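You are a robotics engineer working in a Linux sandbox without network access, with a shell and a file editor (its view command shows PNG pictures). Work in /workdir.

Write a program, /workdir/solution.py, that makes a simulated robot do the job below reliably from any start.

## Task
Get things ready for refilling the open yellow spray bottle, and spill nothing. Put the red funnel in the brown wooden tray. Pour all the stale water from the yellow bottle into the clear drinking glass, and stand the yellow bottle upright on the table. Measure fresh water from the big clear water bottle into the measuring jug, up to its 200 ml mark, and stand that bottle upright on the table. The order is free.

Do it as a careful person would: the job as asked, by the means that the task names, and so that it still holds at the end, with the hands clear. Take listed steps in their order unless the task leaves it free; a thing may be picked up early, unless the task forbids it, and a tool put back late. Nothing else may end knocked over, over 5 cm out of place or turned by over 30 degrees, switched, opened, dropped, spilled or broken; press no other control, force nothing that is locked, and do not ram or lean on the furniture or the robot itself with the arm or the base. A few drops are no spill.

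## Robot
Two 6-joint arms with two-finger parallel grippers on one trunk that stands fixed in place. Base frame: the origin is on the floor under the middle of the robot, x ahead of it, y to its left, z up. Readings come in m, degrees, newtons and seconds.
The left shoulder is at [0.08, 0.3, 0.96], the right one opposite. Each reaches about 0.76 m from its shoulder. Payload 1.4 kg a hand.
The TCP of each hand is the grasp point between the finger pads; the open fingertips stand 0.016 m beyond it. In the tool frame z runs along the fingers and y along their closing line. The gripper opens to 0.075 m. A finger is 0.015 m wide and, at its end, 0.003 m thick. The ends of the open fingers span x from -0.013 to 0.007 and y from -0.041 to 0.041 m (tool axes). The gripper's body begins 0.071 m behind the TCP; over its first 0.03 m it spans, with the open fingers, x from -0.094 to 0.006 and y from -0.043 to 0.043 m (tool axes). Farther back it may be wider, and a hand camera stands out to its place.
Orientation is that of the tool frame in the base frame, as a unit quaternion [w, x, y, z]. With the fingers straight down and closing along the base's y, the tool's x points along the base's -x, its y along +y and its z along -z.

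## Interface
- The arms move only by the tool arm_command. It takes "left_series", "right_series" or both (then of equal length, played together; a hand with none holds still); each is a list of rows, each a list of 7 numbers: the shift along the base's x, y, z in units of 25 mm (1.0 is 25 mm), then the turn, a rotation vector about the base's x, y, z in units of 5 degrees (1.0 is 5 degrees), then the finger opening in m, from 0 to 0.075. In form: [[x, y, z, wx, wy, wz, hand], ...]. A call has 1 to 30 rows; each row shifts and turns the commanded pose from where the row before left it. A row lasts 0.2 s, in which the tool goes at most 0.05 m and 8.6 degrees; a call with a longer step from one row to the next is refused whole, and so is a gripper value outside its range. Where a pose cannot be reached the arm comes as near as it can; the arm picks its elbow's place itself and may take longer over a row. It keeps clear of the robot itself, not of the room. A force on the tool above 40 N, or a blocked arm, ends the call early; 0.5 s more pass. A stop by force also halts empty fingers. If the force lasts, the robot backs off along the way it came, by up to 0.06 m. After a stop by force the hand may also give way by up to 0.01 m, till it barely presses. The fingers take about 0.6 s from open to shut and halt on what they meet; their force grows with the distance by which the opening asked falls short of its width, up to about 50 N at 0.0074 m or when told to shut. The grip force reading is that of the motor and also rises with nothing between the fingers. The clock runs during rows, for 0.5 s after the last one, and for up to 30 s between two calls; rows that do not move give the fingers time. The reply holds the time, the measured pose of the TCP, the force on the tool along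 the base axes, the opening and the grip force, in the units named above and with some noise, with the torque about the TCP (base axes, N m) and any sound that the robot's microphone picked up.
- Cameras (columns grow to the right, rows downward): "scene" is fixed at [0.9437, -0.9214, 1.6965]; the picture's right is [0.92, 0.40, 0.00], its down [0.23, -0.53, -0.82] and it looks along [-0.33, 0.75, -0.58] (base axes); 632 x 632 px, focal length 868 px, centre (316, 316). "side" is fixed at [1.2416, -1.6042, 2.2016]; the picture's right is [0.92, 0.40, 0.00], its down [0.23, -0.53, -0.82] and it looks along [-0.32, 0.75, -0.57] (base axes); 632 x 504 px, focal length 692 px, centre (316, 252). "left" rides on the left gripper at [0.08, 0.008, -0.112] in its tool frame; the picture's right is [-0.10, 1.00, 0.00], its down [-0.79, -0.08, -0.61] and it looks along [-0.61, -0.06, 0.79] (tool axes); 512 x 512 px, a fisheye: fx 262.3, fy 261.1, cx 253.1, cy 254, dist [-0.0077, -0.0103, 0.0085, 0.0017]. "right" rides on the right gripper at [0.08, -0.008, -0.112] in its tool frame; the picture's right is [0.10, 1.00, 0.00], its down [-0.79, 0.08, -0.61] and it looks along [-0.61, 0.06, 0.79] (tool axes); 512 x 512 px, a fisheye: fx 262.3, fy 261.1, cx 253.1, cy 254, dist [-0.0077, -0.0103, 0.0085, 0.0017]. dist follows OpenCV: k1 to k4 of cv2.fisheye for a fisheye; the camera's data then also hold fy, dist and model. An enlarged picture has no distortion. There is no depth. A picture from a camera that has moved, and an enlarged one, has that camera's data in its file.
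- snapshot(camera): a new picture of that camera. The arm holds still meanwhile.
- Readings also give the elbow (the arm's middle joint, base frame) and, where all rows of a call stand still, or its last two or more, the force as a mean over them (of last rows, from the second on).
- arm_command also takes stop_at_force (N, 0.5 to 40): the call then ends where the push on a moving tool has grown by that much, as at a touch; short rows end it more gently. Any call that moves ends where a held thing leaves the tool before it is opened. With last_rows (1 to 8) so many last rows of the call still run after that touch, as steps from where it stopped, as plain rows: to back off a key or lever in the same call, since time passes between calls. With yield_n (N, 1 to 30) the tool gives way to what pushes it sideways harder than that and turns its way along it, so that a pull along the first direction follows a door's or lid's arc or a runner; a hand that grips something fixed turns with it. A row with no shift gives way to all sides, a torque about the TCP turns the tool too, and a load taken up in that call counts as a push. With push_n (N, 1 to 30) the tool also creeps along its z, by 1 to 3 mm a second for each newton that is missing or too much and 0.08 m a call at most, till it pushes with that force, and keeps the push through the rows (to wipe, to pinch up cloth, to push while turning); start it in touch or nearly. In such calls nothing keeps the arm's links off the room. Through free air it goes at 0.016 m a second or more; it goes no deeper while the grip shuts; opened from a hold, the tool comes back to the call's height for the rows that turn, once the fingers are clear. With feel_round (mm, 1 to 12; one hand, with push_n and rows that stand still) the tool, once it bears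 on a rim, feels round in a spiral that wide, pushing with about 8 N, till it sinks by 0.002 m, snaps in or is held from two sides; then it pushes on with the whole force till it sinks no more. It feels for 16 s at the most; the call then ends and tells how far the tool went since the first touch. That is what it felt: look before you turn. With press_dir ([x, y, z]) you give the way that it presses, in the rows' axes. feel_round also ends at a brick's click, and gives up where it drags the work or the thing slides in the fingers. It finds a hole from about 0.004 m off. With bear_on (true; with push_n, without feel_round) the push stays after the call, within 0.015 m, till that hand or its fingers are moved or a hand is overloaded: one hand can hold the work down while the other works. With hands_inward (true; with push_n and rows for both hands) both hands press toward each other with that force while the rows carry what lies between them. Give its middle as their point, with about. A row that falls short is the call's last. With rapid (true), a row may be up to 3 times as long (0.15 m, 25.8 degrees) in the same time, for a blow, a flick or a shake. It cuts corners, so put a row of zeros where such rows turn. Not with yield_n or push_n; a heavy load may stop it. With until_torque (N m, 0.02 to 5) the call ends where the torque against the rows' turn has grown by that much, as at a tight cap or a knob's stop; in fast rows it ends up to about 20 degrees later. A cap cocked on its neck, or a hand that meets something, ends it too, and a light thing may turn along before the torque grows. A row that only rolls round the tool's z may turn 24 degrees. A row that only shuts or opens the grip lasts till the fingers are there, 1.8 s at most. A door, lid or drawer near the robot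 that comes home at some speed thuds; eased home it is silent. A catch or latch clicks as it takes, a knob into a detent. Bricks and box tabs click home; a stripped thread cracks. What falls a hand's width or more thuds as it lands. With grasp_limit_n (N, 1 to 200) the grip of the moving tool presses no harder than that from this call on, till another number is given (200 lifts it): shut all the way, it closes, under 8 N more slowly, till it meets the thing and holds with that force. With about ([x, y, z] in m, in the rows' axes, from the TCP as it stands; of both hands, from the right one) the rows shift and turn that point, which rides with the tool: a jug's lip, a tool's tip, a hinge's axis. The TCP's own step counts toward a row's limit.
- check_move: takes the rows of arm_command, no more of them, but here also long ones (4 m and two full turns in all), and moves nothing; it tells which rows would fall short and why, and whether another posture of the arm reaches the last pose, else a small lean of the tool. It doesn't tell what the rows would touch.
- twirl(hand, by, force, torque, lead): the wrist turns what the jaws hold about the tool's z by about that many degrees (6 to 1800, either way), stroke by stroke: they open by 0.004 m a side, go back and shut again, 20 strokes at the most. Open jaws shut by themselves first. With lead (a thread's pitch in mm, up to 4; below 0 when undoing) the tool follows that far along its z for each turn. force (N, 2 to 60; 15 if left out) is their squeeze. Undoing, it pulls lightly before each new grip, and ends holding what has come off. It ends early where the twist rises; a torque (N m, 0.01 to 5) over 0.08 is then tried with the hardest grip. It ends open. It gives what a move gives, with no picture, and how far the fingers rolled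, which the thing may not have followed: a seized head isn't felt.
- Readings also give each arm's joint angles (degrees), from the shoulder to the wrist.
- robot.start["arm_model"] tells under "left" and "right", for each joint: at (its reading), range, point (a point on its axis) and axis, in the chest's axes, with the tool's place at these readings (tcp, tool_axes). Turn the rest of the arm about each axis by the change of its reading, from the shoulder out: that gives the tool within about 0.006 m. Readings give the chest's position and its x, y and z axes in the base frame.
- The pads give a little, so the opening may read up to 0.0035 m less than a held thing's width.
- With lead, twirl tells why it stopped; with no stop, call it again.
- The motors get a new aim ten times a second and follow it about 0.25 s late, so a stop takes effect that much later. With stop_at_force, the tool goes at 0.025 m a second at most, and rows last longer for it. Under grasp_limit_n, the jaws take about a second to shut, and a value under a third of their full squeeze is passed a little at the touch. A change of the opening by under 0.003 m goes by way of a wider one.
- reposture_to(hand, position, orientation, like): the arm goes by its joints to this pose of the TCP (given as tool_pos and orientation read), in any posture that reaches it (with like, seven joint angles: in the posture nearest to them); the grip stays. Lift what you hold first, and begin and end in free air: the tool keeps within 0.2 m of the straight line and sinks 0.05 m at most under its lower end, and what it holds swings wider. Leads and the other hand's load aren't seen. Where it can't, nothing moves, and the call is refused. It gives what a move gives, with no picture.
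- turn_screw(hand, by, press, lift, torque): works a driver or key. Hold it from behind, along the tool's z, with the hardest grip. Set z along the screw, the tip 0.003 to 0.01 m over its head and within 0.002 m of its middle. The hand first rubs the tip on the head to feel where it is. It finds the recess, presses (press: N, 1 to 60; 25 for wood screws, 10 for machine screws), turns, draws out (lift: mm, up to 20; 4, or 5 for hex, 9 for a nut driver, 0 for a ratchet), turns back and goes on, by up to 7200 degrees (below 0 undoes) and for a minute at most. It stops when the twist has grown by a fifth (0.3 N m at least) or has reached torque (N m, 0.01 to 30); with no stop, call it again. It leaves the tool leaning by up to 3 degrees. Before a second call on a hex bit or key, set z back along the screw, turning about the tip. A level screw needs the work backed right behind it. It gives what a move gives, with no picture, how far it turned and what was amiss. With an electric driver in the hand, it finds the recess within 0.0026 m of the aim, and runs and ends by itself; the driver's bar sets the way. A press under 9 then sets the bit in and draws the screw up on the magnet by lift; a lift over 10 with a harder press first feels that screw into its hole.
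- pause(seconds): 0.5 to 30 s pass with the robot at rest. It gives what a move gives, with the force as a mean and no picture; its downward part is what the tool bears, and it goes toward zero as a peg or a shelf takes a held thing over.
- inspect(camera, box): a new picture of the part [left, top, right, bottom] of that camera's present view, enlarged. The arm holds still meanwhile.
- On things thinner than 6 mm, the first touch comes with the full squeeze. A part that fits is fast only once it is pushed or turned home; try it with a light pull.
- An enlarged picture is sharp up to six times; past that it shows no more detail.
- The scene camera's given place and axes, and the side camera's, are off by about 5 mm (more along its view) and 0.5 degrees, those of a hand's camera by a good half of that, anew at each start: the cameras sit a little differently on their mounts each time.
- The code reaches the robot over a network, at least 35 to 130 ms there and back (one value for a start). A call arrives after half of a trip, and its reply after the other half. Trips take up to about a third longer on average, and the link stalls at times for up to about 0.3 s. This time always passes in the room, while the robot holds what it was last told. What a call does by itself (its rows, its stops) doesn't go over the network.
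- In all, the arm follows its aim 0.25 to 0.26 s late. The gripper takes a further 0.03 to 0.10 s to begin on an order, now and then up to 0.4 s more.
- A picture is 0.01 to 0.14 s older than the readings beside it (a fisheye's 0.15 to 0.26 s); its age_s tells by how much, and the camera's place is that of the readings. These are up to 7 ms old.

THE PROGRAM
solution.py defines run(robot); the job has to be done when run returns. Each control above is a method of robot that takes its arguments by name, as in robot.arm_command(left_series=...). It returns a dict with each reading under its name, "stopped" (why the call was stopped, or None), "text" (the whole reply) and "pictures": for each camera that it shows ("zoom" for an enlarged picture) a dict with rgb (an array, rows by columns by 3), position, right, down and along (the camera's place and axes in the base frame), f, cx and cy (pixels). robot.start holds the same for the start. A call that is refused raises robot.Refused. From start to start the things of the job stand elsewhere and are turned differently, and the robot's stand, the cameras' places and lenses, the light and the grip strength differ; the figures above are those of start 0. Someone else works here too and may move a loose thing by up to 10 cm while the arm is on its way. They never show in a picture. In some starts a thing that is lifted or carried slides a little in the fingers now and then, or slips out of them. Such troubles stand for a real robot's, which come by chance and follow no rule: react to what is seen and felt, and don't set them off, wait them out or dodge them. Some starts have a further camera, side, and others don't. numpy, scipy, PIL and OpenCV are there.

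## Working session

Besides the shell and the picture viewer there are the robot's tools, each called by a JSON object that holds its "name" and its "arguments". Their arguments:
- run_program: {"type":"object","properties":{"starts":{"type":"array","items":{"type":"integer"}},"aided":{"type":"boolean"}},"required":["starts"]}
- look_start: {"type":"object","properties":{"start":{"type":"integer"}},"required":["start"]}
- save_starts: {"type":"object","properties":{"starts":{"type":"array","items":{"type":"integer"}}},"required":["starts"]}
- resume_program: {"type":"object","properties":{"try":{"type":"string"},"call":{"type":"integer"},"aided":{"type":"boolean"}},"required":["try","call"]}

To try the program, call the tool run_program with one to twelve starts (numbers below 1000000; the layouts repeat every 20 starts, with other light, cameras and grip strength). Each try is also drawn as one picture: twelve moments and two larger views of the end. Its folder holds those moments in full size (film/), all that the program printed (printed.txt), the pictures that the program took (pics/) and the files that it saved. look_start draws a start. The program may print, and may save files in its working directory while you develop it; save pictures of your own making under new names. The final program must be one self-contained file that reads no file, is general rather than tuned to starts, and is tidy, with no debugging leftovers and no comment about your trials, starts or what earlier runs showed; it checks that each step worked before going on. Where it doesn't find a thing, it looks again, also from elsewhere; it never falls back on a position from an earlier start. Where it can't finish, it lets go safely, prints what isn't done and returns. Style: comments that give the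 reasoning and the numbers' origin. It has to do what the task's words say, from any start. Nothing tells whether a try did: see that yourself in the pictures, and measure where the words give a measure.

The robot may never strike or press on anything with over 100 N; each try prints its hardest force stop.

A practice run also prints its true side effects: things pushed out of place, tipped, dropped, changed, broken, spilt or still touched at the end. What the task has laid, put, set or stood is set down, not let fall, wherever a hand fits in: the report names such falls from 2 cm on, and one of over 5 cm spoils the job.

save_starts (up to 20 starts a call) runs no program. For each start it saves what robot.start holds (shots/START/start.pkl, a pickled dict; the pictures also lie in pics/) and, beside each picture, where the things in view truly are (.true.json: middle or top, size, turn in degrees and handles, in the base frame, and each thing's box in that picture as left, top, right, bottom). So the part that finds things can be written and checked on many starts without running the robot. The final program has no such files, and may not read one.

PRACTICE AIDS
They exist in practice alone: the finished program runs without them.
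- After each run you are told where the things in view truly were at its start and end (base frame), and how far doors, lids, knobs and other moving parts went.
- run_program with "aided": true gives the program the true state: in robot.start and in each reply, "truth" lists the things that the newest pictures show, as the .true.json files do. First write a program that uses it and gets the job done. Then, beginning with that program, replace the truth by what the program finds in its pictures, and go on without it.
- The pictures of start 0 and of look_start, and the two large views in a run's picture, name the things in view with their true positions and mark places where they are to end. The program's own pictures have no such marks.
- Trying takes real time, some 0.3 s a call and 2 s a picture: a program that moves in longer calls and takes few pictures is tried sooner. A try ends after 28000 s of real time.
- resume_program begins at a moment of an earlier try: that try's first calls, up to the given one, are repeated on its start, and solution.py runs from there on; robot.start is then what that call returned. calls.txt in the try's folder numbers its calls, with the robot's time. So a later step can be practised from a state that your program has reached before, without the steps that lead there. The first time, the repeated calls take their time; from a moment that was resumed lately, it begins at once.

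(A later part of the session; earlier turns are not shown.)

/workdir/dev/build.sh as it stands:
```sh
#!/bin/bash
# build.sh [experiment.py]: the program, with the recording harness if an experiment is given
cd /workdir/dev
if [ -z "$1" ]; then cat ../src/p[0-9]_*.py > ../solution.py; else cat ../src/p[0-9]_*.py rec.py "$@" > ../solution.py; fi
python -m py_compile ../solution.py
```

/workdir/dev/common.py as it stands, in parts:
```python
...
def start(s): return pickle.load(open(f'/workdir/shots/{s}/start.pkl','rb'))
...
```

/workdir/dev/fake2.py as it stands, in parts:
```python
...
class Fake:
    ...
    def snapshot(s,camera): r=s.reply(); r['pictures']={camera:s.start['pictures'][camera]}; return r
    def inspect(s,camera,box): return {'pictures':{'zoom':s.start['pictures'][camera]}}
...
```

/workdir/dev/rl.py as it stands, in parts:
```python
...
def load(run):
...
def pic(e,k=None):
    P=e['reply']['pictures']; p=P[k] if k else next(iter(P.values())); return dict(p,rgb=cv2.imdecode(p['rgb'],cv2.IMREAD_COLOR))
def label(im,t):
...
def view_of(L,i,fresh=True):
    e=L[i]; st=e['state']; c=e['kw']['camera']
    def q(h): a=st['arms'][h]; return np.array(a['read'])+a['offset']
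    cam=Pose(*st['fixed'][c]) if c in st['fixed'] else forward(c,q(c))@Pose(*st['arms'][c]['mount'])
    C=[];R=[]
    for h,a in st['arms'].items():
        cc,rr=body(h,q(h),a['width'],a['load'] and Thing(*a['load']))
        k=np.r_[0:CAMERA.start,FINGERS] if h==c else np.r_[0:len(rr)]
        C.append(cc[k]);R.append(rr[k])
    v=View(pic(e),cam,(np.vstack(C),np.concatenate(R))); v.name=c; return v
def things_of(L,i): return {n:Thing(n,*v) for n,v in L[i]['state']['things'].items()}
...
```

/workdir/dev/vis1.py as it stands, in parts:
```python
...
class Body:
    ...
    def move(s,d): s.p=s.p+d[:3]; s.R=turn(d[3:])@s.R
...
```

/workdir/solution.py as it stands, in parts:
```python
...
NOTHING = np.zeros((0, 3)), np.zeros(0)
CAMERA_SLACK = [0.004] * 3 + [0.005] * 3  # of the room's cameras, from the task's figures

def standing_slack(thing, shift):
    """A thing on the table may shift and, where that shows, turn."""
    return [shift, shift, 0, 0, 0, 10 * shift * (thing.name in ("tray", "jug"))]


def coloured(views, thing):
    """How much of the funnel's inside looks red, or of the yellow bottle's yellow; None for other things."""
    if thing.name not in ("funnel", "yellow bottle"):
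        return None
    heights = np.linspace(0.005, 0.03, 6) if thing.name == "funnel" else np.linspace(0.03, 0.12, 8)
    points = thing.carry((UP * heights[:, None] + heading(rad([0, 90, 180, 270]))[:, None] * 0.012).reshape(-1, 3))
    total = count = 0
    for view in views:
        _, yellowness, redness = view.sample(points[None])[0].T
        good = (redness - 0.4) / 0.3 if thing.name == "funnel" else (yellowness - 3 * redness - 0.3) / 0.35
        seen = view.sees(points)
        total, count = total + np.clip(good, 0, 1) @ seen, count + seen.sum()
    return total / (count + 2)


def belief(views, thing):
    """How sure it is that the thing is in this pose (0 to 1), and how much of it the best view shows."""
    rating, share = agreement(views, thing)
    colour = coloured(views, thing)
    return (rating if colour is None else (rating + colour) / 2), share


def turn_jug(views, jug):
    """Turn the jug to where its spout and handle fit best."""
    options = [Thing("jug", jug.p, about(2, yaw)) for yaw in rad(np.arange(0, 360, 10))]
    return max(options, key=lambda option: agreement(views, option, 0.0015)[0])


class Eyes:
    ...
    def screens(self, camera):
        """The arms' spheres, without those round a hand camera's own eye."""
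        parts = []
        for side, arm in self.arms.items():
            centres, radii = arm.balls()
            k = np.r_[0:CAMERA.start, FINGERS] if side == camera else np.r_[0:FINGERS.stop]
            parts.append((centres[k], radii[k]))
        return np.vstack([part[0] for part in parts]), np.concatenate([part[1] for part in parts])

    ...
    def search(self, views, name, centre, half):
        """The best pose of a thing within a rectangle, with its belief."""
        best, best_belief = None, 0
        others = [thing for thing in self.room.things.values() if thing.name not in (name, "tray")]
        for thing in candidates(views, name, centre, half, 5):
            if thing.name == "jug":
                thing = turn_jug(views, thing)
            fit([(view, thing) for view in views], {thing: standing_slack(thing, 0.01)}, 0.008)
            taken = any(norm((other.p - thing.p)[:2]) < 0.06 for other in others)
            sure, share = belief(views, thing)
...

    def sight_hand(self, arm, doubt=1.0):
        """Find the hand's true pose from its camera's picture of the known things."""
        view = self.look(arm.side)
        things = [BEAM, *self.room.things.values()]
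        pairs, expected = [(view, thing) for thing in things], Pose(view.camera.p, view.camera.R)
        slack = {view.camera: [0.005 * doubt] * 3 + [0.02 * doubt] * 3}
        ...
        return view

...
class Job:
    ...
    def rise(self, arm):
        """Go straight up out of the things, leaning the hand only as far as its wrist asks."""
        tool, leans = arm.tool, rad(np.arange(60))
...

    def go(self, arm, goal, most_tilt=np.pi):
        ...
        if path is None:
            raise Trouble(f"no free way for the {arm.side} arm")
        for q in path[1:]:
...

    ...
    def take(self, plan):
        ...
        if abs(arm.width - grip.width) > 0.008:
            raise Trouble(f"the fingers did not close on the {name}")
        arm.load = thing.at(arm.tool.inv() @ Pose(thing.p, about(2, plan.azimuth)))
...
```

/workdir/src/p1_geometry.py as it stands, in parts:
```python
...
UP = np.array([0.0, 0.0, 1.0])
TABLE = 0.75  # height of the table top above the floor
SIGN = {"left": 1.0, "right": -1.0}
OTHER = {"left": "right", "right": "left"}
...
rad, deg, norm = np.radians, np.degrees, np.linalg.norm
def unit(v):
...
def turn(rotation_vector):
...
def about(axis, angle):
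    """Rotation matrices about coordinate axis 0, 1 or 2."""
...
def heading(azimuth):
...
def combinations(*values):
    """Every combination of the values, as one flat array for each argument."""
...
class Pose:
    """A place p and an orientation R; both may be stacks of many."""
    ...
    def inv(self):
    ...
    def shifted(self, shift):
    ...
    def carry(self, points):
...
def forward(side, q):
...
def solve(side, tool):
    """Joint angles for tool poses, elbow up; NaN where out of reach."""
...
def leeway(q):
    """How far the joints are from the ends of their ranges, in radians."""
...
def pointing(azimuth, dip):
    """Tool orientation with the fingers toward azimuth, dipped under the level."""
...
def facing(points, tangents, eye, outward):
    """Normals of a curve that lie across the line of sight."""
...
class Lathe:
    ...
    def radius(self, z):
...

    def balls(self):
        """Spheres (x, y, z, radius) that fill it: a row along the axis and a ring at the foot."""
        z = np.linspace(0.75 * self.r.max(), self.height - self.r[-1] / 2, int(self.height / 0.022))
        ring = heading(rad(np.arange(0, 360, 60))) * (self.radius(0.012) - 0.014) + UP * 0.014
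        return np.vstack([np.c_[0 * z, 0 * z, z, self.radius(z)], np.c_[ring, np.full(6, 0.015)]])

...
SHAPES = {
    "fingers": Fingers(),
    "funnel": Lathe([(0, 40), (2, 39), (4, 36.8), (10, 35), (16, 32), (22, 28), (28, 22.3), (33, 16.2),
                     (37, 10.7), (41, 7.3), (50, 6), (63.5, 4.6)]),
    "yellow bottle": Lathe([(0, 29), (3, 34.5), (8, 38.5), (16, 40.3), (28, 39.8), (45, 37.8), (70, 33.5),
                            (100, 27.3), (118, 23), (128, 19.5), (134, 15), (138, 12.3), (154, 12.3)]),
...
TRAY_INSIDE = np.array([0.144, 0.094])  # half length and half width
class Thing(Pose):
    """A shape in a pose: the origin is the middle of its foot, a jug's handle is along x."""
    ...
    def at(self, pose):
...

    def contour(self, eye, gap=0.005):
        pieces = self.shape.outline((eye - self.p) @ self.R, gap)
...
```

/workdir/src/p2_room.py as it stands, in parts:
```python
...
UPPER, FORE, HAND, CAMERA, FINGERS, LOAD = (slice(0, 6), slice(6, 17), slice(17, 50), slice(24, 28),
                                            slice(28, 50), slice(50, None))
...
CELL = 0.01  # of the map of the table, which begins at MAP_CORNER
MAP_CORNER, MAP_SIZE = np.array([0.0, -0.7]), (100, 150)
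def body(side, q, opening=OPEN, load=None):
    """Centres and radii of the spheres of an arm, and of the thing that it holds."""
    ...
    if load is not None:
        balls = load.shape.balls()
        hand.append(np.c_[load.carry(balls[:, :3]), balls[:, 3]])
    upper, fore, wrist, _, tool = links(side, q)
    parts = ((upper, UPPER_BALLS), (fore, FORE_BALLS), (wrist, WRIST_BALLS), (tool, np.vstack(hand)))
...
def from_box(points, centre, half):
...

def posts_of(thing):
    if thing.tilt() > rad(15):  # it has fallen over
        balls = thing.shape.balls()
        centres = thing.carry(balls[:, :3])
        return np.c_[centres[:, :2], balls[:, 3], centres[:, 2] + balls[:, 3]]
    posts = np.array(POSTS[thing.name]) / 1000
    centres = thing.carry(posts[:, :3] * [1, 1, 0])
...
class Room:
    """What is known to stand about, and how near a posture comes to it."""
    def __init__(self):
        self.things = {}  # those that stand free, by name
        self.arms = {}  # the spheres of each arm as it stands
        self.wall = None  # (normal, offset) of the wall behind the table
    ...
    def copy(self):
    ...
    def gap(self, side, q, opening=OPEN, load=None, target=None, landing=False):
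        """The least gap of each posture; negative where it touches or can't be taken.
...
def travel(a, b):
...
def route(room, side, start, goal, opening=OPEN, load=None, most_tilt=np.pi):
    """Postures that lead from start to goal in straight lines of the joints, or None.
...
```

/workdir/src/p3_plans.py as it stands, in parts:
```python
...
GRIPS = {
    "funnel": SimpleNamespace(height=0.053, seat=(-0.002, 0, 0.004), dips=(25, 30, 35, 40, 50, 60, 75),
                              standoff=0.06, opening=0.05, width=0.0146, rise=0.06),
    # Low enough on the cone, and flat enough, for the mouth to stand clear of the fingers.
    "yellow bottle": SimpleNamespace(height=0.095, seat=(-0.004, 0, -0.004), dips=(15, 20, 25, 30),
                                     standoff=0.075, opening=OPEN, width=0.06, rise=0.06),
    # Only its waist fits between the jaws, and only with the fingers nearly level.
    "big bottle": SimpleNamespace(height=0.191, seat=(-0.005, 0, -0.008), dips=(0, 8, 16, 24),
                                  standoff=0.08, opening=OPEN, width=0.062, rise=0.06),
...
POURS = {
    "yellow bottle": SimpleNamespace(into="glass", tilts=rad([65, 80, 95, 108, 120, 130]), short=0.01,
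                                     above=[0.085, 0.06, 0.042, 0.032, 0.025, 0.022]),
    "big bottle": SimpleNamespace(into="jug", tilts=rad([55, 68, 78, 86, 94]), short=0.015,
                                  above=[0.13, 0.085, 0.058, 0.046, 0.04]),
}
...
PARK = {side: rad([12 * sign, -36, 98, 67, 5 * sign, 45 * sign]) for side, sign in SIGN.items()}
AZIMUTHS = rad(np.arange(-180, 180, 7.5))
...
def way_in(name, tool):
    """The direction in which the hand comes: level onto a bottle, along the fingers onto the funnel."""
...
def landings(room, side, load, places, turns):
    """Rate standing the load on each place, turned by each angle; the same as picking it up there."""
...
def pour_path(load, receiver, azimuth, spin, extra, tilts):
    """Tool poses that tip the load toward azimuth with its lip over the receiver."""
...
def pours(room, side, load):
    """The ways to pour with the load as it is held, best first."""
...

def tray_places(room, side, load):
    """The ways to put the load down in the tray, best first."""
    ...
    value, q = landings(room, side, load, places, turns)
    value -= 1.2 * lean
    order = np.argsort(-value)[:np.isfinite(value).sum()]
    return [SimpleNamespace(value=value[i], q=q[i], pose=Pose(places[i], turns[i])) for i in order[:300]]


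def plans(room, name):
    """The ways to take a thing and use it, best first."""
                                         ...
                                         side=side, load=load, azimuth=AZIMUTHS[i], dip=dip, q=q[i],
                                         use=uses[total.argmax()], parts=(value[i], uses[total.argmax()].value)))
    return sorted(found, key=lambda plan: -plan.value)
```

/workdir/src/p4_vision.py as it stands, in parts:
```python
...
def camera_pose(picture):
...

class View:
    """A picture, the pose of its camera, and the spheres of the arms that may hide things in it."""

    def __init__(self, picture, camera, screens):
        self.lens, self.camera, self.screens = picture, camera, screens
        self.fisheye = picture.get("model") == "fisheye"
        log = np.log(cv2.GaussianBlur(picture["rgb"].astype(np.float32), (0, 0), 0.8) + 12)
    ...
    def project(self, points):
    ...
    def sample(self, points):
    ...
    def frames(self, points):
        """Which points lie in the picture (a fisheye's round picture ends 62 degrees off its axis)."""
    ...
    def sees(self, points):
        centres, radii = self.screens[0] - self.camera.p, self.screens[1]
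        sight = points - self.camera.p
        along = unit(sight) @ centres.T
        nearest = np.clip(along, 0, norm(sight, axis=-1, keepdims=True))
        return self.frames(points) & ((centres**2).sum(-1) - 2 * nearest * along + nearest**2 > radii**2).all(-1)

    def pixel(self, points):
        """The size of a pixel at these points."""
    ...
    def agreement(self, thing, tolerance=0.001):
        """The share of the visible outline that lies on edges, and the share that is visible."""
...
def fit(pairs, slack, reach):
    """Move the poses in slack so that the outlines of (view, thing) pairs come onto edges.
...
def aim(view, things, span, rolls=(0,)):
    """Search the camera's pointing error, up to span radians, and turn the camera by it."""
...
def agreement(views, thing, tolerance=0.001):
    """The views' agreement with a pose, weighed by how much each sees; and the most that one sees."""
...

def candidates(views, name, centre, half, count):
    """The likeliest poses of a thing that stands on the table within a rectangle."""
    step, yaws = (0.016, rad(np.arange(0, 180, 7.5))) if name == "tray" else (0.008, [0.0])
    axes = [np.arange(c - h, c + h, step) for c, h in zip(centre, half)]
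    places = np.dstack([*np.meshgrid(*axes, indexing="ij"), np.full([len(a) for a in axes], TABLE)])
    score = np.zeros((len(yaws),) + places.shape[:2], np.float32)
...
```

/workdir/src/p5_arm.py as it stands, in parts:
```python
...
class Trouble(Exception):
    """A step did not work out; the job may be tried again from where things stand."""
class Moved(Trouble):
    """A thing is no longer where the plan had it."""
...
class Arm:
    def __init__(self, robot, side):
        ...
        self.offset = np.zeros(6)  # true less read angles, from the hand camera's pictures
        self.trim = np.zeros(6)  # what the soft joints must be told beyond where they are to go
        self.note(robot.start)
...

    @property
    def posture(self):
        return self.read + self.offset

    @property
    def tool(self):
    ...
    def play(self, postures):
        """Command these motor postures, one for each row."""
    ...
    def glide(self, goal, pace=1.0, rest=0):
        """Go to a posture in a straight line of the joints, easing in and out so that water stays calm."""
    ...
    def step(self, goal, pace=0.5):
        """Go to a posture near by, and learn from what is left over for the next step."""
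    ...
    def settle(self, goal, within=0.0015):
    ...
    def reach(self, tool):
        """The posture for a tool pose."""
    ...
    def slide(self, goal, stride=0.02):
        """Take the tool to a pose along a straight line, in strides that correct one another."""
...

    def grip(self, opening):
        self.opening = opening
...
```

```bash
cd /workdir/src; python - <<'EOF'
import re
def sub(f,a,b,n=1):
    s=open(f).read(); assert a in s,(f,a); open(f,'w').write(s.replace(a,b,n))
# vision: line of sight as a function of its own; search at a given height
sub('p4_vision.py','''class View:
    """A picture, the pose of its camera, and the spheres of the arms that may hide things in it."""

    def __init__(self, picture, camera, screens):
        self.lens, self.camera, self.screens = picture, camera, screens
''','''class View:
    """A picture, the pose of its camera, and the spheres of the arms that may hide things in it."""

    def __init__(self, name, picture, camera, screens):
        self.name, self.lens, self.camera, self.screens = name, picture, camera, screens
''')
sub('p4_vision.py','''        centres, radii = self.screens[0] - self.camera.p, self.screens[1]
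        sight = points - self.camera.p
        along = unit(sight) @ centres.T
        nearest = np.clip(along, 0, norm(sight, axis=-1, keepdims=True))
        return self.frames(points) & ((centres**2).sum(-1) - 2 * nearest * along + nearest**2 > radii**2).all(-1)
''','''        return self.frames(points) & in_sight(self.camera.p, points, *self.screens)
''')
sub('p4_vision.py','''def candidates(views, name, centre, half, count):
    """The likeliest poses of a thing that stands on the table within a rectangle."""''','''def candidates(views, name, centre, half, count):
    """The likeliest poses of a thing that stands within a level rectangle."""''')
sub('p4_vision.py','np.full([len(a) for a in axes], TABLE)','np.full([len(a) for a in axes], centre[2])')
sub('p2_room.py','''def posts_of(thing):''','''def joined(parts):
    """Several sets of spheres as one."""
    return np.vstack([part[0] for part in parts]), np.concatenate([part[1] for part in parts])


def in_sight(eye, points, centres, radii):
    """Which points are not hidden from the eye by the spheres."""
    centres, sight = centres - eye, points - eye
    along = unit(sight) @ centres.T
    nearest = np.clip(along, 0, norm(sight, axis=-1, keepdims=True))
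    return ((centres**2).sum(-1) - 2 * nearest * along + nearest**2 > radii**2).all(-1)


def posts_of(thing):''')
sub('p2_room.py','''        balls = thing.shape.balls()
        centres = thing.carry(balls[:, :3])
        return np.c_[centres[:, :2], balls[:, 3], centres[:, 2] + balls[:, 3]]
''','''        centres, radii = thing.balls()
        return np.c_[centres[:, :2], radii, centres[:, 2] + radii]
''')
sub('p2_room.py','''        balls = load.shape.balls()
        hand.append(np.c_[load.carry(balls[:, :3]), balls[:, 3]])
''','''        hand.append(np.column_stack(load.balls()))
''')
sub('p1_geometry.py','''    def contour(self, eye, gap=0.005):''','''    def balls(self):
        balls = self.shape.balls()
        return self.carry(balls[:, :3]), balls[:, 3]

    def contour(self, eye, gap=0.005):''')
sub('p3_plans.py','''tilts=rad([65, 80, 95, 108, 120, 130]), short=0.01,''','''tilts=rad([65, 80, 95, 108, 120, 130]), short=0.012,''')
sub('p3_plans.py','''tilts=rad([55, 68, 78, 86, 94]), short=0.015,
                                  above=[0.13, 0.085, 0.058, 0.046, 0.04]),''','''tilts=rad([55, 68, 80, 89, 98]), short=0.015,
                                  above=[0.13, 0.085, 0.056, 0.046, 0.04]),''')
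sub('p3_plans.py',''', parts=(value[i], uses[total.argmax()].value)))''','))')
EOF
cat > p6_eyes.py <<'EOF'


# ---------------------------------------------------------------------------
# Finding the things, and keeping track of them and of the hands.
# ---------------------------------------------------------------------------

BEAM = Thing("beam", (0, 0, 0))
LOOSE = ("funnel", "yellow bottle", "big bottle", "jug", "glass", "tray")
WORKSPACE = (0.55, 0.03, TABLE), (0.37, 0.55)  # middle and half size of what the arms can reach
NOTHING = np.zeros((0, 3)), np.zeros(0)
CAMERA_SLACK = [0.004] * 3 + [0.005] * 3  # of the room's cameras, from the task's figures
# Beliefs: an outline laid at random meets edges along a fifth to two fifths of its length.
SURE, LIKELY, ABSENT = 0.6, 0.48, 0.36


def standing_slack(thing, shift):
    """A thing on the table may shift and, where that shows, turn."""
    return [shift, shift, 0, 0, 0, 10 * shift * (thing.name in ("tray", "jug"))]


def coloured(views, thing):
    """How much of the funnel's inside looks red, or of the yellow bottle's yellow; None for other things."""
    if thing.name not in ("funnel", "yellow bottle"):
        return None
    heights = np.linspace(0.005, 0.03, 6) if thing.name == "funnel" else np.linspace(0.03, 0.12, 8)
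    points = thing.carry((UP * heights[:, None] + heading(rad([0, 90, 180, 270]))[:, None] * 0.012).reshape(-1, 3))
    total = count = 0
    for view in views:
        _, yellowness, redness = view.sample(points[None])[0].T
        good = (redness - 0.4) / 0.3 if thing.name == "funnel" else (yellowness - 3 * redness - 0.3) / 0.35
        seen = view.sees(points)
        total, count = total + np.clip(good, 0, 1) @ seen, count + seen.sum()
    return total / (count + 2)


def belief(views, thing):
    """How sure it is that the thing is in this pose (0 to 1), and how much of it the best view shows."""
    rating, share = agreement(views, thing)
    colour = coloured(views, thing)
    return (rating if colour is None else (rating + colour) / 2), share


def confirmed(views, thing):
    """Whether any view shows the thing plainly in this pose."""
    return any(sure > SURE and share > 0.35 for sure, share in (belief([view], thing) for view in views))


def turn_jug(views, jug):
    """Turn the jug to where its spout and handle fit best."""
    options = [Thing("jug", jug.p, about(2, yaw)) for yaw in rad(np.arange(0, 360, 10))]
    return max(options, key=lambda option: agreement(views, option, 0.0015)[0])


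class Eyes:
    def __init__(self, robot, arms, room):
        self.robot, self.arms, self.room = robot, arms, room
        self.fixed = {name: camera_pose(picture) for name, picture in robot.start["pictures"].items() if name not in SIGN}

    def screens(self, camera):
        """The arms' spheres, without those round a hand camera's own eye."""
        parts = []
        for side, arm in self.arms.items():
            centres, radii = arm.balls()
            k = np.r_[0:CAMERA.start, FINGERS] if side == camera else np.r_[0:FINGERS.stop]
            parts.append((centres[k], radii[k]))
        return joined(parts)

    def look(self, name):
        picture = self.robot.snapshot(camera=name)["pictures"][name]
        if name in self.fixed:
            return View(name, picture, self.fixed[name], self.screens(name))
        arm = self.arms[name]
        view = View(name, picture, arm.tool @ arm.mount, self.screens(name))
        self.locate_hand(arm, view)
        return view

    def enlarge(self, view, centre, half):
        """A new, enlarged picture of a place that the view shows, from the same camera."""
        square = np.array(list(itertools.product((-half, half), (-half, half), [0]))) @ view.camera.R.T
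        corners, size = view.project(centre + square), view.channels.shape[1::-1]
        box = np.r_[np.maximum(corners.min(0), 0), np.minimum(corners.max(0), size)]
        picture = self.robot.inspect(camera=view.name, box=box.round().astype(int).tolist())["pictures"]["zoom"]
        return View(view.name, picture, view.camera, self.screens(view.name))

    def close_ups(self, views, thing):
        """Enlarged pictures of a thing from those of the room's cameras that see it."""
        middle, half = thing.p + thing.R[:, 2] * thing.shape.height / 2, max(0.55 * thing.shape.height, 0.11)
        return [self.enlarge(view, middle, half) for view in views
                if view.name in self.fixed and thing.name != "tray" and view.sees(middle)]

    def locate_hand(self, arm, view):
        """Find the hand's true pose from its camera's picture of the known things.

        The farther the arm has gone since this was last done, the more its offset may have changed.
        """
        things = [BEAM, *self.room.things.values()]
        pairs, expected = [(view, thing) for thing in things], Pose(view.camera.p, view.camera.R)
        way = np.inf if arm.sighted is None else travel(arm.read, arm.sighted)
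        doubt = np.interp(way, (0.003, 0.03, 0.4), (0.3, 1, 2.3))
        slack = {view.camera: [0.005 * doubt] * 3 + [0.02 * doubt] * 3}
        rng, trials = np.random.default_rng(0), []
        for k in range(1 + int(3 * doubt)):
            view.camera.put(expected.shifted(rng.normal(size=3) * 0.004 * doubt * (k > 1)))
            if k > 0:
                aim(view, things, 0.05 * doubt, rolls=np.array([-1, 0, 1]) * 0.02 * doubt)
            fit(pairs, slack, 0.01 * min(doubt, 1))
            trials.append((sum(np.prod(view.agreement(thing)) for thing in things), view.camera.p, view.camera.R))
        view.camera.put(Pose(*max(trials, key=lambda trial: trial[0])[1:]))
        fit(pairs, slack, 0.003)
        offset = solve(arm.side, view.camera @ arm.mount.inv()) - arm.read
        plain = any(rating > LIKELY and share > 0.25 for rating, share in map(view.agreement, things))
        if plain and np.abs(offset).max() < rad(10):
            arm.offset, arm.sighted = offset, arm.read
        else:
            view.camera.put(expected)

    def locate_load(self, arm, views):
        """Find how the held thing lies in the fingers; it may have slid down in them."""
        expected, options = arm.load.at(arm.tool @ arm.load), []
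        for slid in (0, 0.012, 0.025, 0.04, 0.055):
            held = expected.at(expected.shifted(-UP * slid))
            fit([(view, held) for view in views], {held: [0.005] * 3 + [0.05] * 3}, 0.01)
            options.append((belief(views, held)[0] - 0.05 * (slid > 0), held))
        sure, held = max(options, key=lambda option: option[0])
        if sure > ABSENT:
            arm.load = held.at(arm.tool.inv() @ held)
        return sure

    def search(self, views, name, centre, half):
        """The best pose of a thing within a rectangle, with its belief."""
        best, best_belief = None, 0
        others = [thing for thing in self.room.things.values() if thing.name not in (name, "tray")]
        for thing in candidates(views, name, centre, half, 5):
            if name == "jug":
                thing = turn_jug(views, thing)
            fit([(view, thing) for view in views], {thing: standing_slack(thing, 0.01)}, 0.008)
            taken = name != "tray" and any(norm((other.p - thing.p)[:2]) < 0.06 for other in others)
            sure, share = belief(views, thing)
            if not taken and share > 0.25 and sure > best_belief:
                best, best_belief = thing, sure
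        return best, best_belief

    def enter(self, views, thing):
        """Take a thing that was just found into the room, as exactly as close-ups tell."""
        views = views + self.close_ups(views, thing)
        if thing.name == "jug":
            thing = turn_jug(views, thing)
        fit([(view, thing) for view in views], {thing: standing_slack(thing, 0.005)}, 0.004)
        self.room.things[thing.name] = thing

    def review(self, *cameras):
        """Check that the things stand where they did, through these cameras and as many more as it takes."""
        views = [self.look(name) for name in cameras]
        spare = [name for name in [*self.fixed, *SIGN] if name not in cameras]
        doubtful = list(self.room.things.values())
        while True:
            doubtful = [thing for thing in doubtful if not confirmed(views, thing)]
            if not doubtful or not spare:
                break
            views.append(self.look(spare.pop(0)))
        news = []
        for thing in doubtful:
            old, share = belief(views, thing)
            found, sure = self.search(views, thing.name, thing.p, (0.13, 0.13))
            if sure > max(LIKELY, old + 0.1) and norm(found.p - thing.p) > 0.006:
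                self.enter(views, found)
                news.append(f"the {thing.name} has been moved by {100 * norm(found.p - thing.p):.0f} cm")
            elif old < ABSENT and share > 0.5:
                self.room.missing.add(thing.name)
                news.append(f"the {thing.name} is gone from its place")
        if news:
            raise Moved(" and ".join(news))
        return views

    def survey(self):
        """Calibrate the cameras and find the things; both arms are parked."""
        views = [self.look(name) for name in self.fixed]
        for view in views:
            aim(view, [BEAM], 0.02)
            fit([(view, BEAM)], {view.camera: CAMERA_SLACK}, 0.005)
        for name in LOOSE:
            found, sure = self.search(views, name, *WORKSPACE)
            if sure > LIKELY:
                self.room.things[name] = found
        things = list(self.room.things.values())
        pairs = [(view, thing) for view in views for thing in [BEAM, *things]]
        pairs += [(closer, thing) for thing in things for closer in self.close_ups(views, thing)]
        if "jug" in self.room.things:
            jug = self.room.things["jug"]
            jug.put(turn_jug([view for view, thing in pairs if thing is jug], jug))
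        fit(pairs, {**{view.camera: CAMERA_SLACK for view in views},
                    **{thing: standing_slack(thing, 0.005) for thing in things}}, 0.004)
        for arm in self.arms.values():
            view = self.look(arm.side)
            own = View(arm.side, view.lens, arm.mount, NOTHING)
            fit([(own, Thing("fingers", (0, 0, 0)))], {arm.mount: [0.003] * 6}, 0.005)
            self.locate_hand(arm, view)
            views.append(view)
        for thing in things:  # what the other cameras don't bear out was a mistake
            if belief(views, thing)[0] < LIKELY:
                del self.room.things[thing.name]
        self.room.missing = set(LOOSE) - set(self.room.things)
        return views

    def seek(self, views):
        """Search the whole table for the things that are missing."""
        for name in sorted(self.room.missing, key=LOOSE.index):
            found, sure = self.search(views, name, *WORKSPACE)
            if sure > LIKELY:
                self.enter(views, found)
                self.room.missing.remove(name)

    def map_table(self, views):
        """Mark the wall, and as clutter the patches that differ in hue from the table in every view."""
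        tray = self.room.things["tray"]
        back = tray.R[:, 1] * np.sign(tray.R[0, 1])
        self.room.wall = back, back @ tray.p + 0.19
        cells = np.dstack([*(MAP_CORNER[:, None, None] + (np.indices(MAP_SIZE) + 0.5) * CELL), np.full(MAP_SIZE, TABLE + 0.01)])
        centres, radii = joined([thing.balls() for thing in self.room.things.values() if thing is not tray])
        bare = from_box((cells - tray.p) @ tray.R, (0, 0, 0), (0.16, 0.11, 1)) > 0.06
        odd, shown = bare.copy(), np.zeros(MAP_SIZE, int)
        for view in views:
            seen = bare & view.sees(cells) & in_sight(view.camera.p, cells, centres, radii + 0.02)
            near = seen & (norm(cells - tray.p + 0.25 * back, axis=-1) < 0.3)
            if near.any():
                hue = view.sample(cells)[..., 1:]
                odd &= ~seen | (norm(hue - np.median(hue[near], 0), axis=-1) > 0.22)
                shown += seen
        odd = cv2.morphologyEx(np.uint8(odd & (shown > 0)), cv2.MORPH_OPEN, np.ones((3, 3)))
        _, patches, stats, _ = cv2.connectedComponentsWithStats(odd)
        clutter = (patches > 0) & (stats[patches, cv2.CC_STAT_AREA] < 400)  # a larger patch is the floor
        self.room.open_table = np.minimum(cv2.distanceTransform(np.uint8(~clutter), cv2.DIST_L2, 5) * CELL, 1)
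EOF
cat > p7_gauge.py <<'EOF'


# ---------------------------------------------------------------------------
# Reading a level: the waterline is a circle on the inner wall, at the same height all round.
# ---------------------------------------------------------------------------

WALL = 0.0024  # thickness of the jug's and the glass's walls, and of the jug's floor
MARK = 0.0294  # height of the jug's 200 ml mark
# The levels that are tried; lower down, the ring of the foot gets in the way.
LEVELS = {"jug": np.arange(0.012, 0.055, 0.0002), "glass": np.arange(0.016, 0.07, 0.0002)}


def millilitres(level):
    return 1e6 * np.pi * (SHAPES["jug"].radius((level + WALL) / 2) - WALL) ** 2 * (level - WALL)


def waterline(vessel, eye, levels):
    """Points on the inner wall at each level: the side nearer the eye, then the far side."""
    toward = np.arctan2(*(eye - vessel.p)[1::-1])
    spokes, levels = heading(toward + rad(np.r_[-64:65:2, 116:245:2])), np.reshape(levels, (-1, 1, 1))
    return vessel.p + spokes * (vessel.shape.radius(levels) - WALL) + UP * levels, spokes


def outlook(eye, vessel, screens):
    """How well a level can be read from there: the share in sight, less from steep above."""
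    dip = np.arcsin(unit(eye - vessel.p)[2])
    return in_sight(eye, waterline(vessel, eye, MARK)[0][0], *screens).mean() * np.interp(dip, rad([45, 72]), (1, 0))


def hindrances(room, vessel, arms):
    """The spheres that may hide the vessel: those of these arms and of the other things."""
    return joined([*arms, *(thing.balls() for thing in room.things.values() if thing.name not in (vessel.name, "tray"))])


def watch_posts(room, watcher, vessel, pouring):
    """Postures from which the idle hand sees the vessel while the other pours, best first."""
    azimuth, dip, away, roll = combinations(AZIMUTHS[::2], rad([28, 36, 44]), (0.3, 0.38, 0.46), rad([-50, 0, 50]))
    R = pointing(azimuth, dip + rad(6)) @ about(2, roll)
    eyes = vessel.p + UP * MARK - pointing(azimuth, dip)[..., 2] * away[:, None]
    q = np.vstack([watcher.posture, solve(watcher.side, Pose(eyes - R @ watcher.mount.p, R))])
    room = room.copy()
    room.arms = {OTHER[watcher.side]: joined(pouring)}
    q = q[(room.gap(watcher.side, q) > 0.045) & (leeway(q) > rad(6)) | (np.arange(len(q)) == 0)]
    screens, value = hindrances(room, vessel, pouring[-2:]), []
    for posture in q:
        camera = forward(watcher.side, posture) @ watcher.mount
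        centres, radii = body(watcher.side, posture)
        own = centres[np.r_[0:CAMERA.start, FINGERS]], radii[np.r_[0:CAMERA.start, FINGERS]]
        framed = unit(vessel.p - camera.p) @ camera.R[:, 2] > 0.6
        value.append(framed * outlook(camera.p, vessel, joined([screens, own])) - 0.5 * travel(posture, watcher.posture))
    return q[np.argsort(value)[::-1]]


class Gauge:
    """Reads the level in a vessel through the cameras that see it best; none of them may move."""

    def __init__(self, eyes, views, vessel, pouring, empty):
        self.eyes, self.vessel, self.levels = eyes, vessel, LEVELS[vessel.name]
        self.screens = hindrances(eyes.room, vessel, [pouring])
        rated = [(outlook(view.camera.p, vessel, joined([view.screens, self.screens])), view)
                 for view in views if view.frames(vessel.p)]
        rated.sort(key=lambda pair: -pair[0])
        self.views = [view for rating, view in rated if rating > 0.2]
        if not self.views:
            raise Trouble(f"no camera sees into the {vessel.name}")
        # Whatever looks like a waterline in the empty vessel is none.
        self.blanks = [np.maximum(self.evidence(view), 0) if empty else 0 for view in self.views]

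    def evidence(self, view):
        """For each level, how clearly a new picture shows a waterline there; chance gives about 1.

        Above the line the picture is yellower; it is darker on the near wall and brighter on the far one.
        """
        vessel = self.vessel
        closer = self.eyes.enlarge(view, vessel.p + UP * 0.45 * vessel.shape.height, 0.7 * vessel.shape.height)
        closer.camera = Pose(view.camera.p, view.camera.R)
        fit([(closer, vessel)], {closer.camera: [0.003] * 3 + [0.01] * 3}, 0.004)
        if closer.agreement(vessel)[0] < ABSENT / 2:
            raise Moved(f"the {vessel.name} is gone from under the bottle")
        points, spokes = waterline(vessel, closer.camera.p, self.levels)
        across = facing(points, np.cross(UP, spokes), closer.camera.p, UP) * max(0.0007, 1.5 * closer.pixel(vessel.p))
        brighter, yellower, redder = np.moveaxis(closer.sample(points + across) - closer.sample(points - across), -1, 0)
        votes = np.tanh((np.repeat([-1, 1], len(spokes) // 2) * brighter + yellower) / 0.05)
        seen = closer.sees(points[len(points) // 2]) & in_sight(closer.camera.p, points[len(points) // 2], *self.screens)
        return (votes * seen * (np.abs(redder) < 0.1)).sum(1) / np.sqrt(seen.sum() + 1)  # the scale is printed in red

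    def read(self, cameras=4):
        """The level, or None if no waterline shows."""
        used = [self.evidence(view) - blank for view, blank in zip(self.views[:cameras], self.blanks)]
        total = np.sum(used, 0) / np.sqrt(len(used))
        best = total.argmax()
        weight = np.maximum(total - 0.6 * total[best], 0) * (np.abs(self.levels - self.levels[best]) < 0.003)
        return weight @ self.levels / weight.sum() if total[best] > 2.3 else None
EOF
cat > p8_job.py <<'EOF'


# ---------------------------------------------------------------------------
# The job.
# ---------------------------------------------------------------------------

TASKS = {
    "funnel": "putting the funnel in the tray",
    "yellow bottle": "emptying the yellow bottle into the glass and standing it up",
    "big bottle": "measuring 200 ml into the jug and standing the big bottle up",
}
LEG = 0.22  # of a way, after which the things are looked at again
WANTED = millilitres(MARK)
# The big bottle is a third full: its water reaches the lip when it lies about level. From there each degree
# lets out 55 ml (its 27 by 7.5 cm surface, tipped about the lip), and the rest drains in about 5.5 s.
BRINK, ML_PER_DEGREE, DRAIN = rad(86), 55, 5.5
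REACTION = 1.6  # s: a picture's age, half the time to the next one, tipping back, and the water's fall


class Job:
    def __init__(self, robot):
        self.robot = robot
        self.arms = {side: Arm(robot, side) for side in SIGN}
        self.room = Room()
        self.eyes = Eyes(robot, self.arms, self.room)
        self.homes = {}  # where each thing was picked up
        self.wetted, self.poured = set(), set()  # the bottles whose pouring has begun, and is complete

    # Getting about

    def rise(self, arm):
        """Go straight up out of the things, leaning the hand only as far as its wrist asks."""
        tool, leans = arm.tool, rad(np.arange(60))
        turns = turn(np.cross(heading(arm.posture[0]), UP) * leans[:, None]) @ tool.R
        path = []
        for z in np.arange(tool.p[2] + 0.02, 1.16, 0.02):
            options = solve(arm.side, Pose(np.tile([*tool.p[:2], z], (len(leans), 1)), turns))
            path.append(options[np.argmax(options[:, 3] < rad(82))])
        if path:
            arm.play(np.array(path))

    def way(self, arm, goal):
        self.room.arms = {side: each.balls() for side, each in self.arms.items()}
        pour = POURS.get(arm.load and arm.load.name)
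        most_tilt = max(pour.tilts[0], arm.held.tilt()) + rad(4) if pour else np.pi
        return route(self.room, arm.side, arm.posture, goal, max(arm.width, arm.opening), arm.load, most_tilt)

    def go(self, arm, *goals):
        """Travel to the first of these postures to which a way is free; returns its number.

        The things are looked at after each leg, and the hand's true pose is found before the last one.
        """
        for number, goal in enumerate(goals):
            path = self.way(arm, goal)
            if path is not None:
                break
        else:
            raise Trouble(f"no free way for the {arm.side} arm")
        stops = [q for a, b in zip(path, path[1:]) for q in np.linspace(a, b, int(travel(a, b) / LEG) + 2)[1:]]
        before = ([path[0]] + stops)[-2]
        tight = self.room.gap(arm.side, goal, arm.width, arm.load) < 0.05
        if tight and travel(before, goal) > 0.1:
            stops.insert(-1, goal + (before - goal) * 0.06 / travel(before, goal))
        arm.trim = arm.trim / 2
        for q in stops[:-1]:
            arm.step(q, pace=1 if arm.load is None else 0.7)
            self.eyes.review(*[arm.side] * bool(tight and q is stops[-2]))
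        arm.step(goal, pace=0.7)
        return number

    def park(self, arm):
        if travel(arm.posture, PARK[arm.side]) > 0.08:
            self.go(arm, PARK[arm.side])

    def persist(self, action, *args):
        """Do something, and plan it anew whenever a thing turns out to have been moved."""
        for _ in range(5):
            try:
                return action(*args)
            except Moved as news:
                print(f"Planning anew: {news}.")
                self.find_missing()
        raise Trouble("the things do not stay in place")

    def find_missing(self):
        """Look for things that are not where they were, also with a free hand from other places."""
        lookouts = [(arm, PARK[side] + rad(change) * [SIGN[side], 1, 1, 1, SIGN[side], SIGN[side]])
                    for change in ([0] * 6, [-40, 10, -10, 5, 0, -45], [25, 15, -20, 5, -5, -45])
                    for side, arm in self.arms.items() if arm.load is None]
        for arm, posture in lookouts:
            if not self.room.missing:
                return
            for q in (self.way(arm, posture) or [])[1:]:
                arm.glide(q, pace=0.7, rest=1)
            self.eyes.seek([self.eyes.look(name) for name in [*self.eyes.fixed, *SIGN]])

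    # Taking and putting down

    def take(self, name):
        """Pick a thing up in a way that suits its use; returns the arm."""
        if self.room.missing & {name, POURS[name].into if name in POURS else "tray"}:
            raise Trouble("not all that it takes was found")
        ways = plans(self.room, name)
        if not ways:
            raise Trouble(f"neither arm can take and use the {name}")
        ways = [plan for plan in ways if plan.side == ways[0].side][:4]
        arm, grip = self.arms[ways[0].side], GRIPS[name]
        self.park(self.arms[OTHER[arm.side]])
        arm.opening = grip.opening
        plan = ways[self.go(arm, *(plan.q[3] for plan in ways))]
        thing = self.room.things[name]
        stand = Pose(thing.p, about(2, plan.azimuth))
        goal = stand @ plan.load.inv()
        way = way_in(name, goal) * grip.standoff
        try:
            for share in (1, 0.5, 0):
                self.sight(arm, thing)
                if share < 1:
                    arm.settle(arm.reach(goal.shifted(-way * (share + 0.5))), 0.003)
                arm.slide(goal.shifted(-way * share))
            self.sight(arm, thing)
            arm.settle(arm.reach(goal), 0.002)
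            arm.grip(0)
            if abs(arm.width - grip.width) > 0.009:
                raise Trouble(f"the fingers did not close on the {name}")
        except Trouble:
            arm.grip(grip.opening)
            arm.slide(goal.shifted(-way))
            raise
        arm.load, self.homes[name] = thing.at(arm.tool.inv() @ stand), stand
        del self.room.things[name]
        arm.slide(goal.shifted(UP * grip.rise))
        return arm

    def sight(self, arm, thing):
        """Find the hand's true pose, and make sure that the thing before it has stayed in place."""
        if not confirmed([self.eyes.look(arm.side)], thing):
            self.eyes.review()

    def inspect_load(self, arm):
        """Look over the things, the hand and what it holds with every camera; returns the views."""
        views = self.eyes.review(*self.eyes.fixed, *SIGN)
        self.eyes.locate_load(arm, views + self.eyes.close_ups(views, arm.held))
        return views

    def put(self, arm):
        """Set the held thing down where it belongs, let go and draw the hand back."""
        name, grip = arm.load.name, GRIPS[arm.load.name]
        self.park(self.arms[OTHER[arm.side]])
        self.room.arms = {side: each.balls() for side, each in self.arms.items()}
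        ways = (tray_places if name == "funnel" else table_places)(self.room, arm.side, arm.load, self.homes[name])
        ways = sorted(ways, key=lambda way: 0.15 * travel(arm.posture, way.q[-1]) - way.value)[:4]
        place = ways[self.go(arm, *(way.q[-1] for way in ways))].pose
        self.inspect_load(arm)
        goal = place @ arm.load.inv()
        arm.slide(goal.shifted(UP * 0.02))
        arm.lower(goal)
        thing, arm.load = arm.held, None
        self.room.things[name] = thing = thing.at(Pose([*thing.p[:2], place.p[2] - thing.shape.r.max() * np.sin(place.tilt())]))
        arm.grip(grip.opening)
        goal = goal.shifted((thing.p - place.p) * [1, 1, 0])
        self.eyes.look(arm.side)
        arm.settle(arm.reach(goal), 0.003)
        arm.slide(goal.shifted(-way_in(name, goal) * grip.standoff))
        views = [self.eyes.look(camera) for camera in [arm.side, *self.eyes.fixed]]
        fit([(view, thing) for view in views], {thing: standing_slack(thing, 0.01)}, 0.012)

    # Pouring

    def pour(self, arm):
        """Bring the bottle over its vessel with the other hand watching, pour, and tip it back."""
        name, watcher = arm.load.name, self.arms[OTHER[arm.side]]
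        pour = POURS[name]
        vessel = self.room.things[pour.into]
        self.park(watcher)
        self.room.arms = {watcher.side: watcher.balls()}
        ways = sorted(pours(self.room, arm.side, arm.load), key=lambda way: 0.15 * travel(arm.posture, way.q[0]) - way.value)[:4]
        way = ways[self.go(arm, *(way.q[0] for way in ways))]

        def lean(tilt):
            return arm.reach(pour_path(arm.load, vessel, *way.style, np.array([tilt])))[0]

        self.inspect_load(arm)
        pouring = [body(arm.side, q, arm.width, arm.load) for q in way.q]
        self.go(watcher, *watch_posts(self.room, watcher, vessel, pouring)[:4])
        try:
            for tilt in np.linspace(pour.tilts[0], BRINK - rad(3), 4):
                arm.step(lean(tilt), 0.4)
            views = [view for view in self.inspect_load(arm) if view.name != arm.side]
            if not confirmed(views + self.eyes.close_ups(views, vessel), vessel) and belief(views, vessel)[0] < LIKELY:
                raise Trouble(f"the {vessel.name} can't be seen under the bottle")
            arm.settle(lean(BRINK - rad(2)), 0.003)
            gauge = Gauge(self.eyes, views, vessel, pouring[-2], name not in self.wetted)
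            self.wetted.add(name)
            (self.empty if name == "yellow bottle" else self.measure)(arm, lean, gauge)
            self.poured.add(name)
        finally:
            for tilt in pour.tilts[::-1]:
                if arm.load is not None and tilt < arm.held.tilt() - rad(3):
                    arm.glide(lean(tilt), 0.7)

    def empty(self, arm, lean, gauge):
        """Tip the bottle slowly till its shoulder slopes down, and wait till the glass fills no more."""
        most = POURS[arm.load.name].tilts[-1]
        for tilt in np.linspace(rad(91), most, 10):
            arm.step(lean(tilt), 0.2)
        level = None
        for _ in range(4):
            self.robot.pause(seconds=2)
            before, level = level, gauge.read(2)
            if None not in (before, level) and abs(level - before) < 0.001 and arm.held.tilt() > most - rad(6):
                return
        raise Trouble("the water was not seen to come to rest in the glass")

    def measure(self, arm, lean, gauge):
        """Pour up to the mark. Waves blur the level, so it is read again at rest, and topped up if low."""
        tilt = BRINK
        for _ in range(5):
            tilt = self.trickle(arm, lean, gauge, tilt) - rad(1)
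            arm.glide(lean(tilt - rad(7)))
            self.robot.pause(seconds=3)
            level = gauge.read()
            if level is None:
                raise Trouble("no water is seen in the jug")
            self.amount = millilitres(level)
            if self.amount > WANTED - 6:
                return
        raise Trouble("the water in the jug stays under the mark")

    def trickle(self, arm, lean, gauge, tilt):
        """Tip the bottle bit by bit, so that the stream thins out as the water nears the mark."""
        readings, misses = [], 0
        while tilt < POURS[arm.load.name].tilts[-1] and misses < 3:
            arm.glide(lean(tilt), 0.5, rest=1 if readings else 4)
            level = gauge.read(2)
            if level is None:
                misses += bool(readings)
                tilt += rad(0.4) * (not readings)
                continue
            readings, misses = readings[-3:] + [(arm.time, millilitres(level))], 0
            times, amounts = np.array(readings).T
            flow, amount = np.polyfit(times - arm.time, amounts, 1) if len(readings) > 2 else (0, amounts[-1])
            if amount + flow * REACTION > WANTED:
                break
            lacking = WANTED + 10 - amount - max(flow, 0) * DRAIN
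            tilt += rad(np.clip(0.4 * lacking / ML_PER_DEGREE, 0, 0.3))
        return tilt

    # The whole

    def prepare(self):
        for arm in self.arms.values():
            self.rise(arm)
        for side, arm in self.arms.items():
            arm.glide(PARK[side], rest=2)
        views = self.eyes.survey()
        self.eyes.seek(views)
        self.find_missing()
        if "tray" in self.room.things:
            self.eyes.map_table(views)

    def done(self, name):
        thing, tray = self.room.things.get(name), self.room.things.get("tray")
        if thing is None or name in self.room.missing:
            return False
        if name in POURS:
            return name in self.poured
        return tray is not None and (np.abs((thing.p - tray.p) @ tray.R)[:2] < TRAY_INSIDE - 0.025).all()

    def do(self, name):
        arm = self.persist(self.take, name)
        self.persist(self.inspect_load, arm)
        if name in POURS:
            self.persist(self.pour, arm)
        self.persist(self.put, arm)

    def clear_hands(self):
        """Set down whatever is held, and park both arms."""
        for arm in self.arms.values():
            if arm.load is not None:
                self.persist(self.put, arm)
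        for arm in self.arms.values():
            self.persist(self.park, arm)
        self.find_missing()
        self.persist(self.eyes.review)

    def attempt(self, action, *args):
        try:
            action(*args)
        except (Trouble, self.robot.Refused) as trouble:
            print(f"Trouble: {trouble}.")
            return False
        return True


def run(robot):
    job = Job(robot)
    job.attempt(job.prepare)
    for _ in range(3):
        for name in TASKS:
            if not job.done(name) and not job.attempt(job.do, name):
                job.attempt(job.clear_hands)
        job.attempt(job.clear_hands)
        if all(map(job.done, TASKS)):
            break
    for name, task in TASKS.items():
        print(f"{'Done' if job.done(name) else 'Not done'}: {task}.")
EOF
python - <<'EOF'
def sub(f,a,b,n=1):
    s=open(f).read(); assert a in s,(f,a); open(f,'w').write(s.replace(a,b,n))
sub('p2_room.py','''        self.arms = {}  #''','''        self.missing = set()  # the names of those that are not where they were last seen
        self.arms = {}  #''')
sub('p5_arm.py','''        self.trim = np.zeros(6)  #''','''        self.sighted = None  # the readings at which the offset was found
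        self.trim = np.zeros(6)  #''')
sub('p5_arm.py','''    def balls(self):''','''    @property
    def held(self):
        return self.load.at(self.tool @ self.load)

    def balls(self):''')
sub('p5_arm.py','''    def grip(self, opening):''','''    def lower(self, goal):
        """Go down toward a pose, and a little beyond it, till the load stands and the hand sinks no more."""
        lags = []
        for height in np.arange(self.tool.p[2] - goal.p[2] - 0.004, -0.024, -0.004):
            self.glide(self.reach(goal.shifted(UP * height)), rest=1)
            lags.append(self.tool.p[2] - goal.p[2] - height)
            if lags[-1] > lags[0] + 0.005 and lags[-1] > lags[-2] + 0.0025:
                return

    def grip(self, opening):''')
sub('p3_plans.py','''def tray_places(room, side, load):''','''def best_places(value, q, places, turns):
    order = np.argsort(-value)[:np.isfinite(value).sum()]
    return [SimpleNamespace(value=value[i], q=q[i], pose=Pose(places[i], turns[i])) for i in order[:300]]


def table_places(room, side, load, home):
    """The ways to stand the load on the table, best first: where it stood, and turned as it was."""
    away, toward, twist = combinations((0, 0.03, 0.07, 0.12), AZIMUTHS[::4], rad([0, -15, 15, -40, 40]))
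    places, turns = home.p + heading(toward) * away[:, None], about(2, twist) @ home.R
    value, q = landings(room, side, load, places, turns)
    return best_places(np.where((away > 0) | (toward == toward[0]), value - 8 * away - np.abs(twist), -np.inf), q, places, turns)


def tray_places(room, side, load, home=None):''')
sub('p3_plans.py','''    value -= 1.2 * lean
    order = np.argsort(-value)[:np.isfinite(value).sum()]
    return [SimpleNamespace(value=value[i], q=q[i], pose=Pose(places[i], turns[i])) for i in order[:300]]
''','''    return best_places(value - 1.2 * lean, q, places, turns)
''')
EOF
cd ../dev; sed -i "s/v=View(pic(e),cam,(np.vstack(C),np.concatenate(R))); v.name=c; return v/return View(c,pic(e),cam,(np.vstack(C),np.concatenate(R)))/" rl.py; ./build.sh; cat ../runs/009_start5/pics/316_zoom.json; ls ../runs/009_start5/pics | tail -3; tail -2 ../runs/009_start5/calls.txt; ls ../runs/005_start5/pics | head -12;  head -8 ../runs/005_start5/calls.txt
```

```text
{"position": [0.6733, -0.5238, 1.7058], "right": [0.8969, 0.4422, 0.0], "down": [0.3493, -0.7085, -0.6133], "along": [-0.2712, 0.5501, -0.7899], "f": 2417.0, "cx": 75.0, "cy": 17.9, "age_s": 0.073}423_zoom.png
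424_zoom.json
424_zoom.png
382 371.0 s inspect
383 371.1 s inspect
000_left.json
000_left.png
000_right.json
000_right.png
000_scene.json
000_scene.png
000_side.json
000_side.png
007_scene.json
007_scene.png
008_side.json
008_side.png
1 3.4 s arm_command
2 6.6 s arm_command
3 9.2 s arm_command
4 11.8 s arm_command
5 11.8 s snapshot
6 12.0 s snapshot
7 17.4 s inspect
8 17.5 s inspect
```

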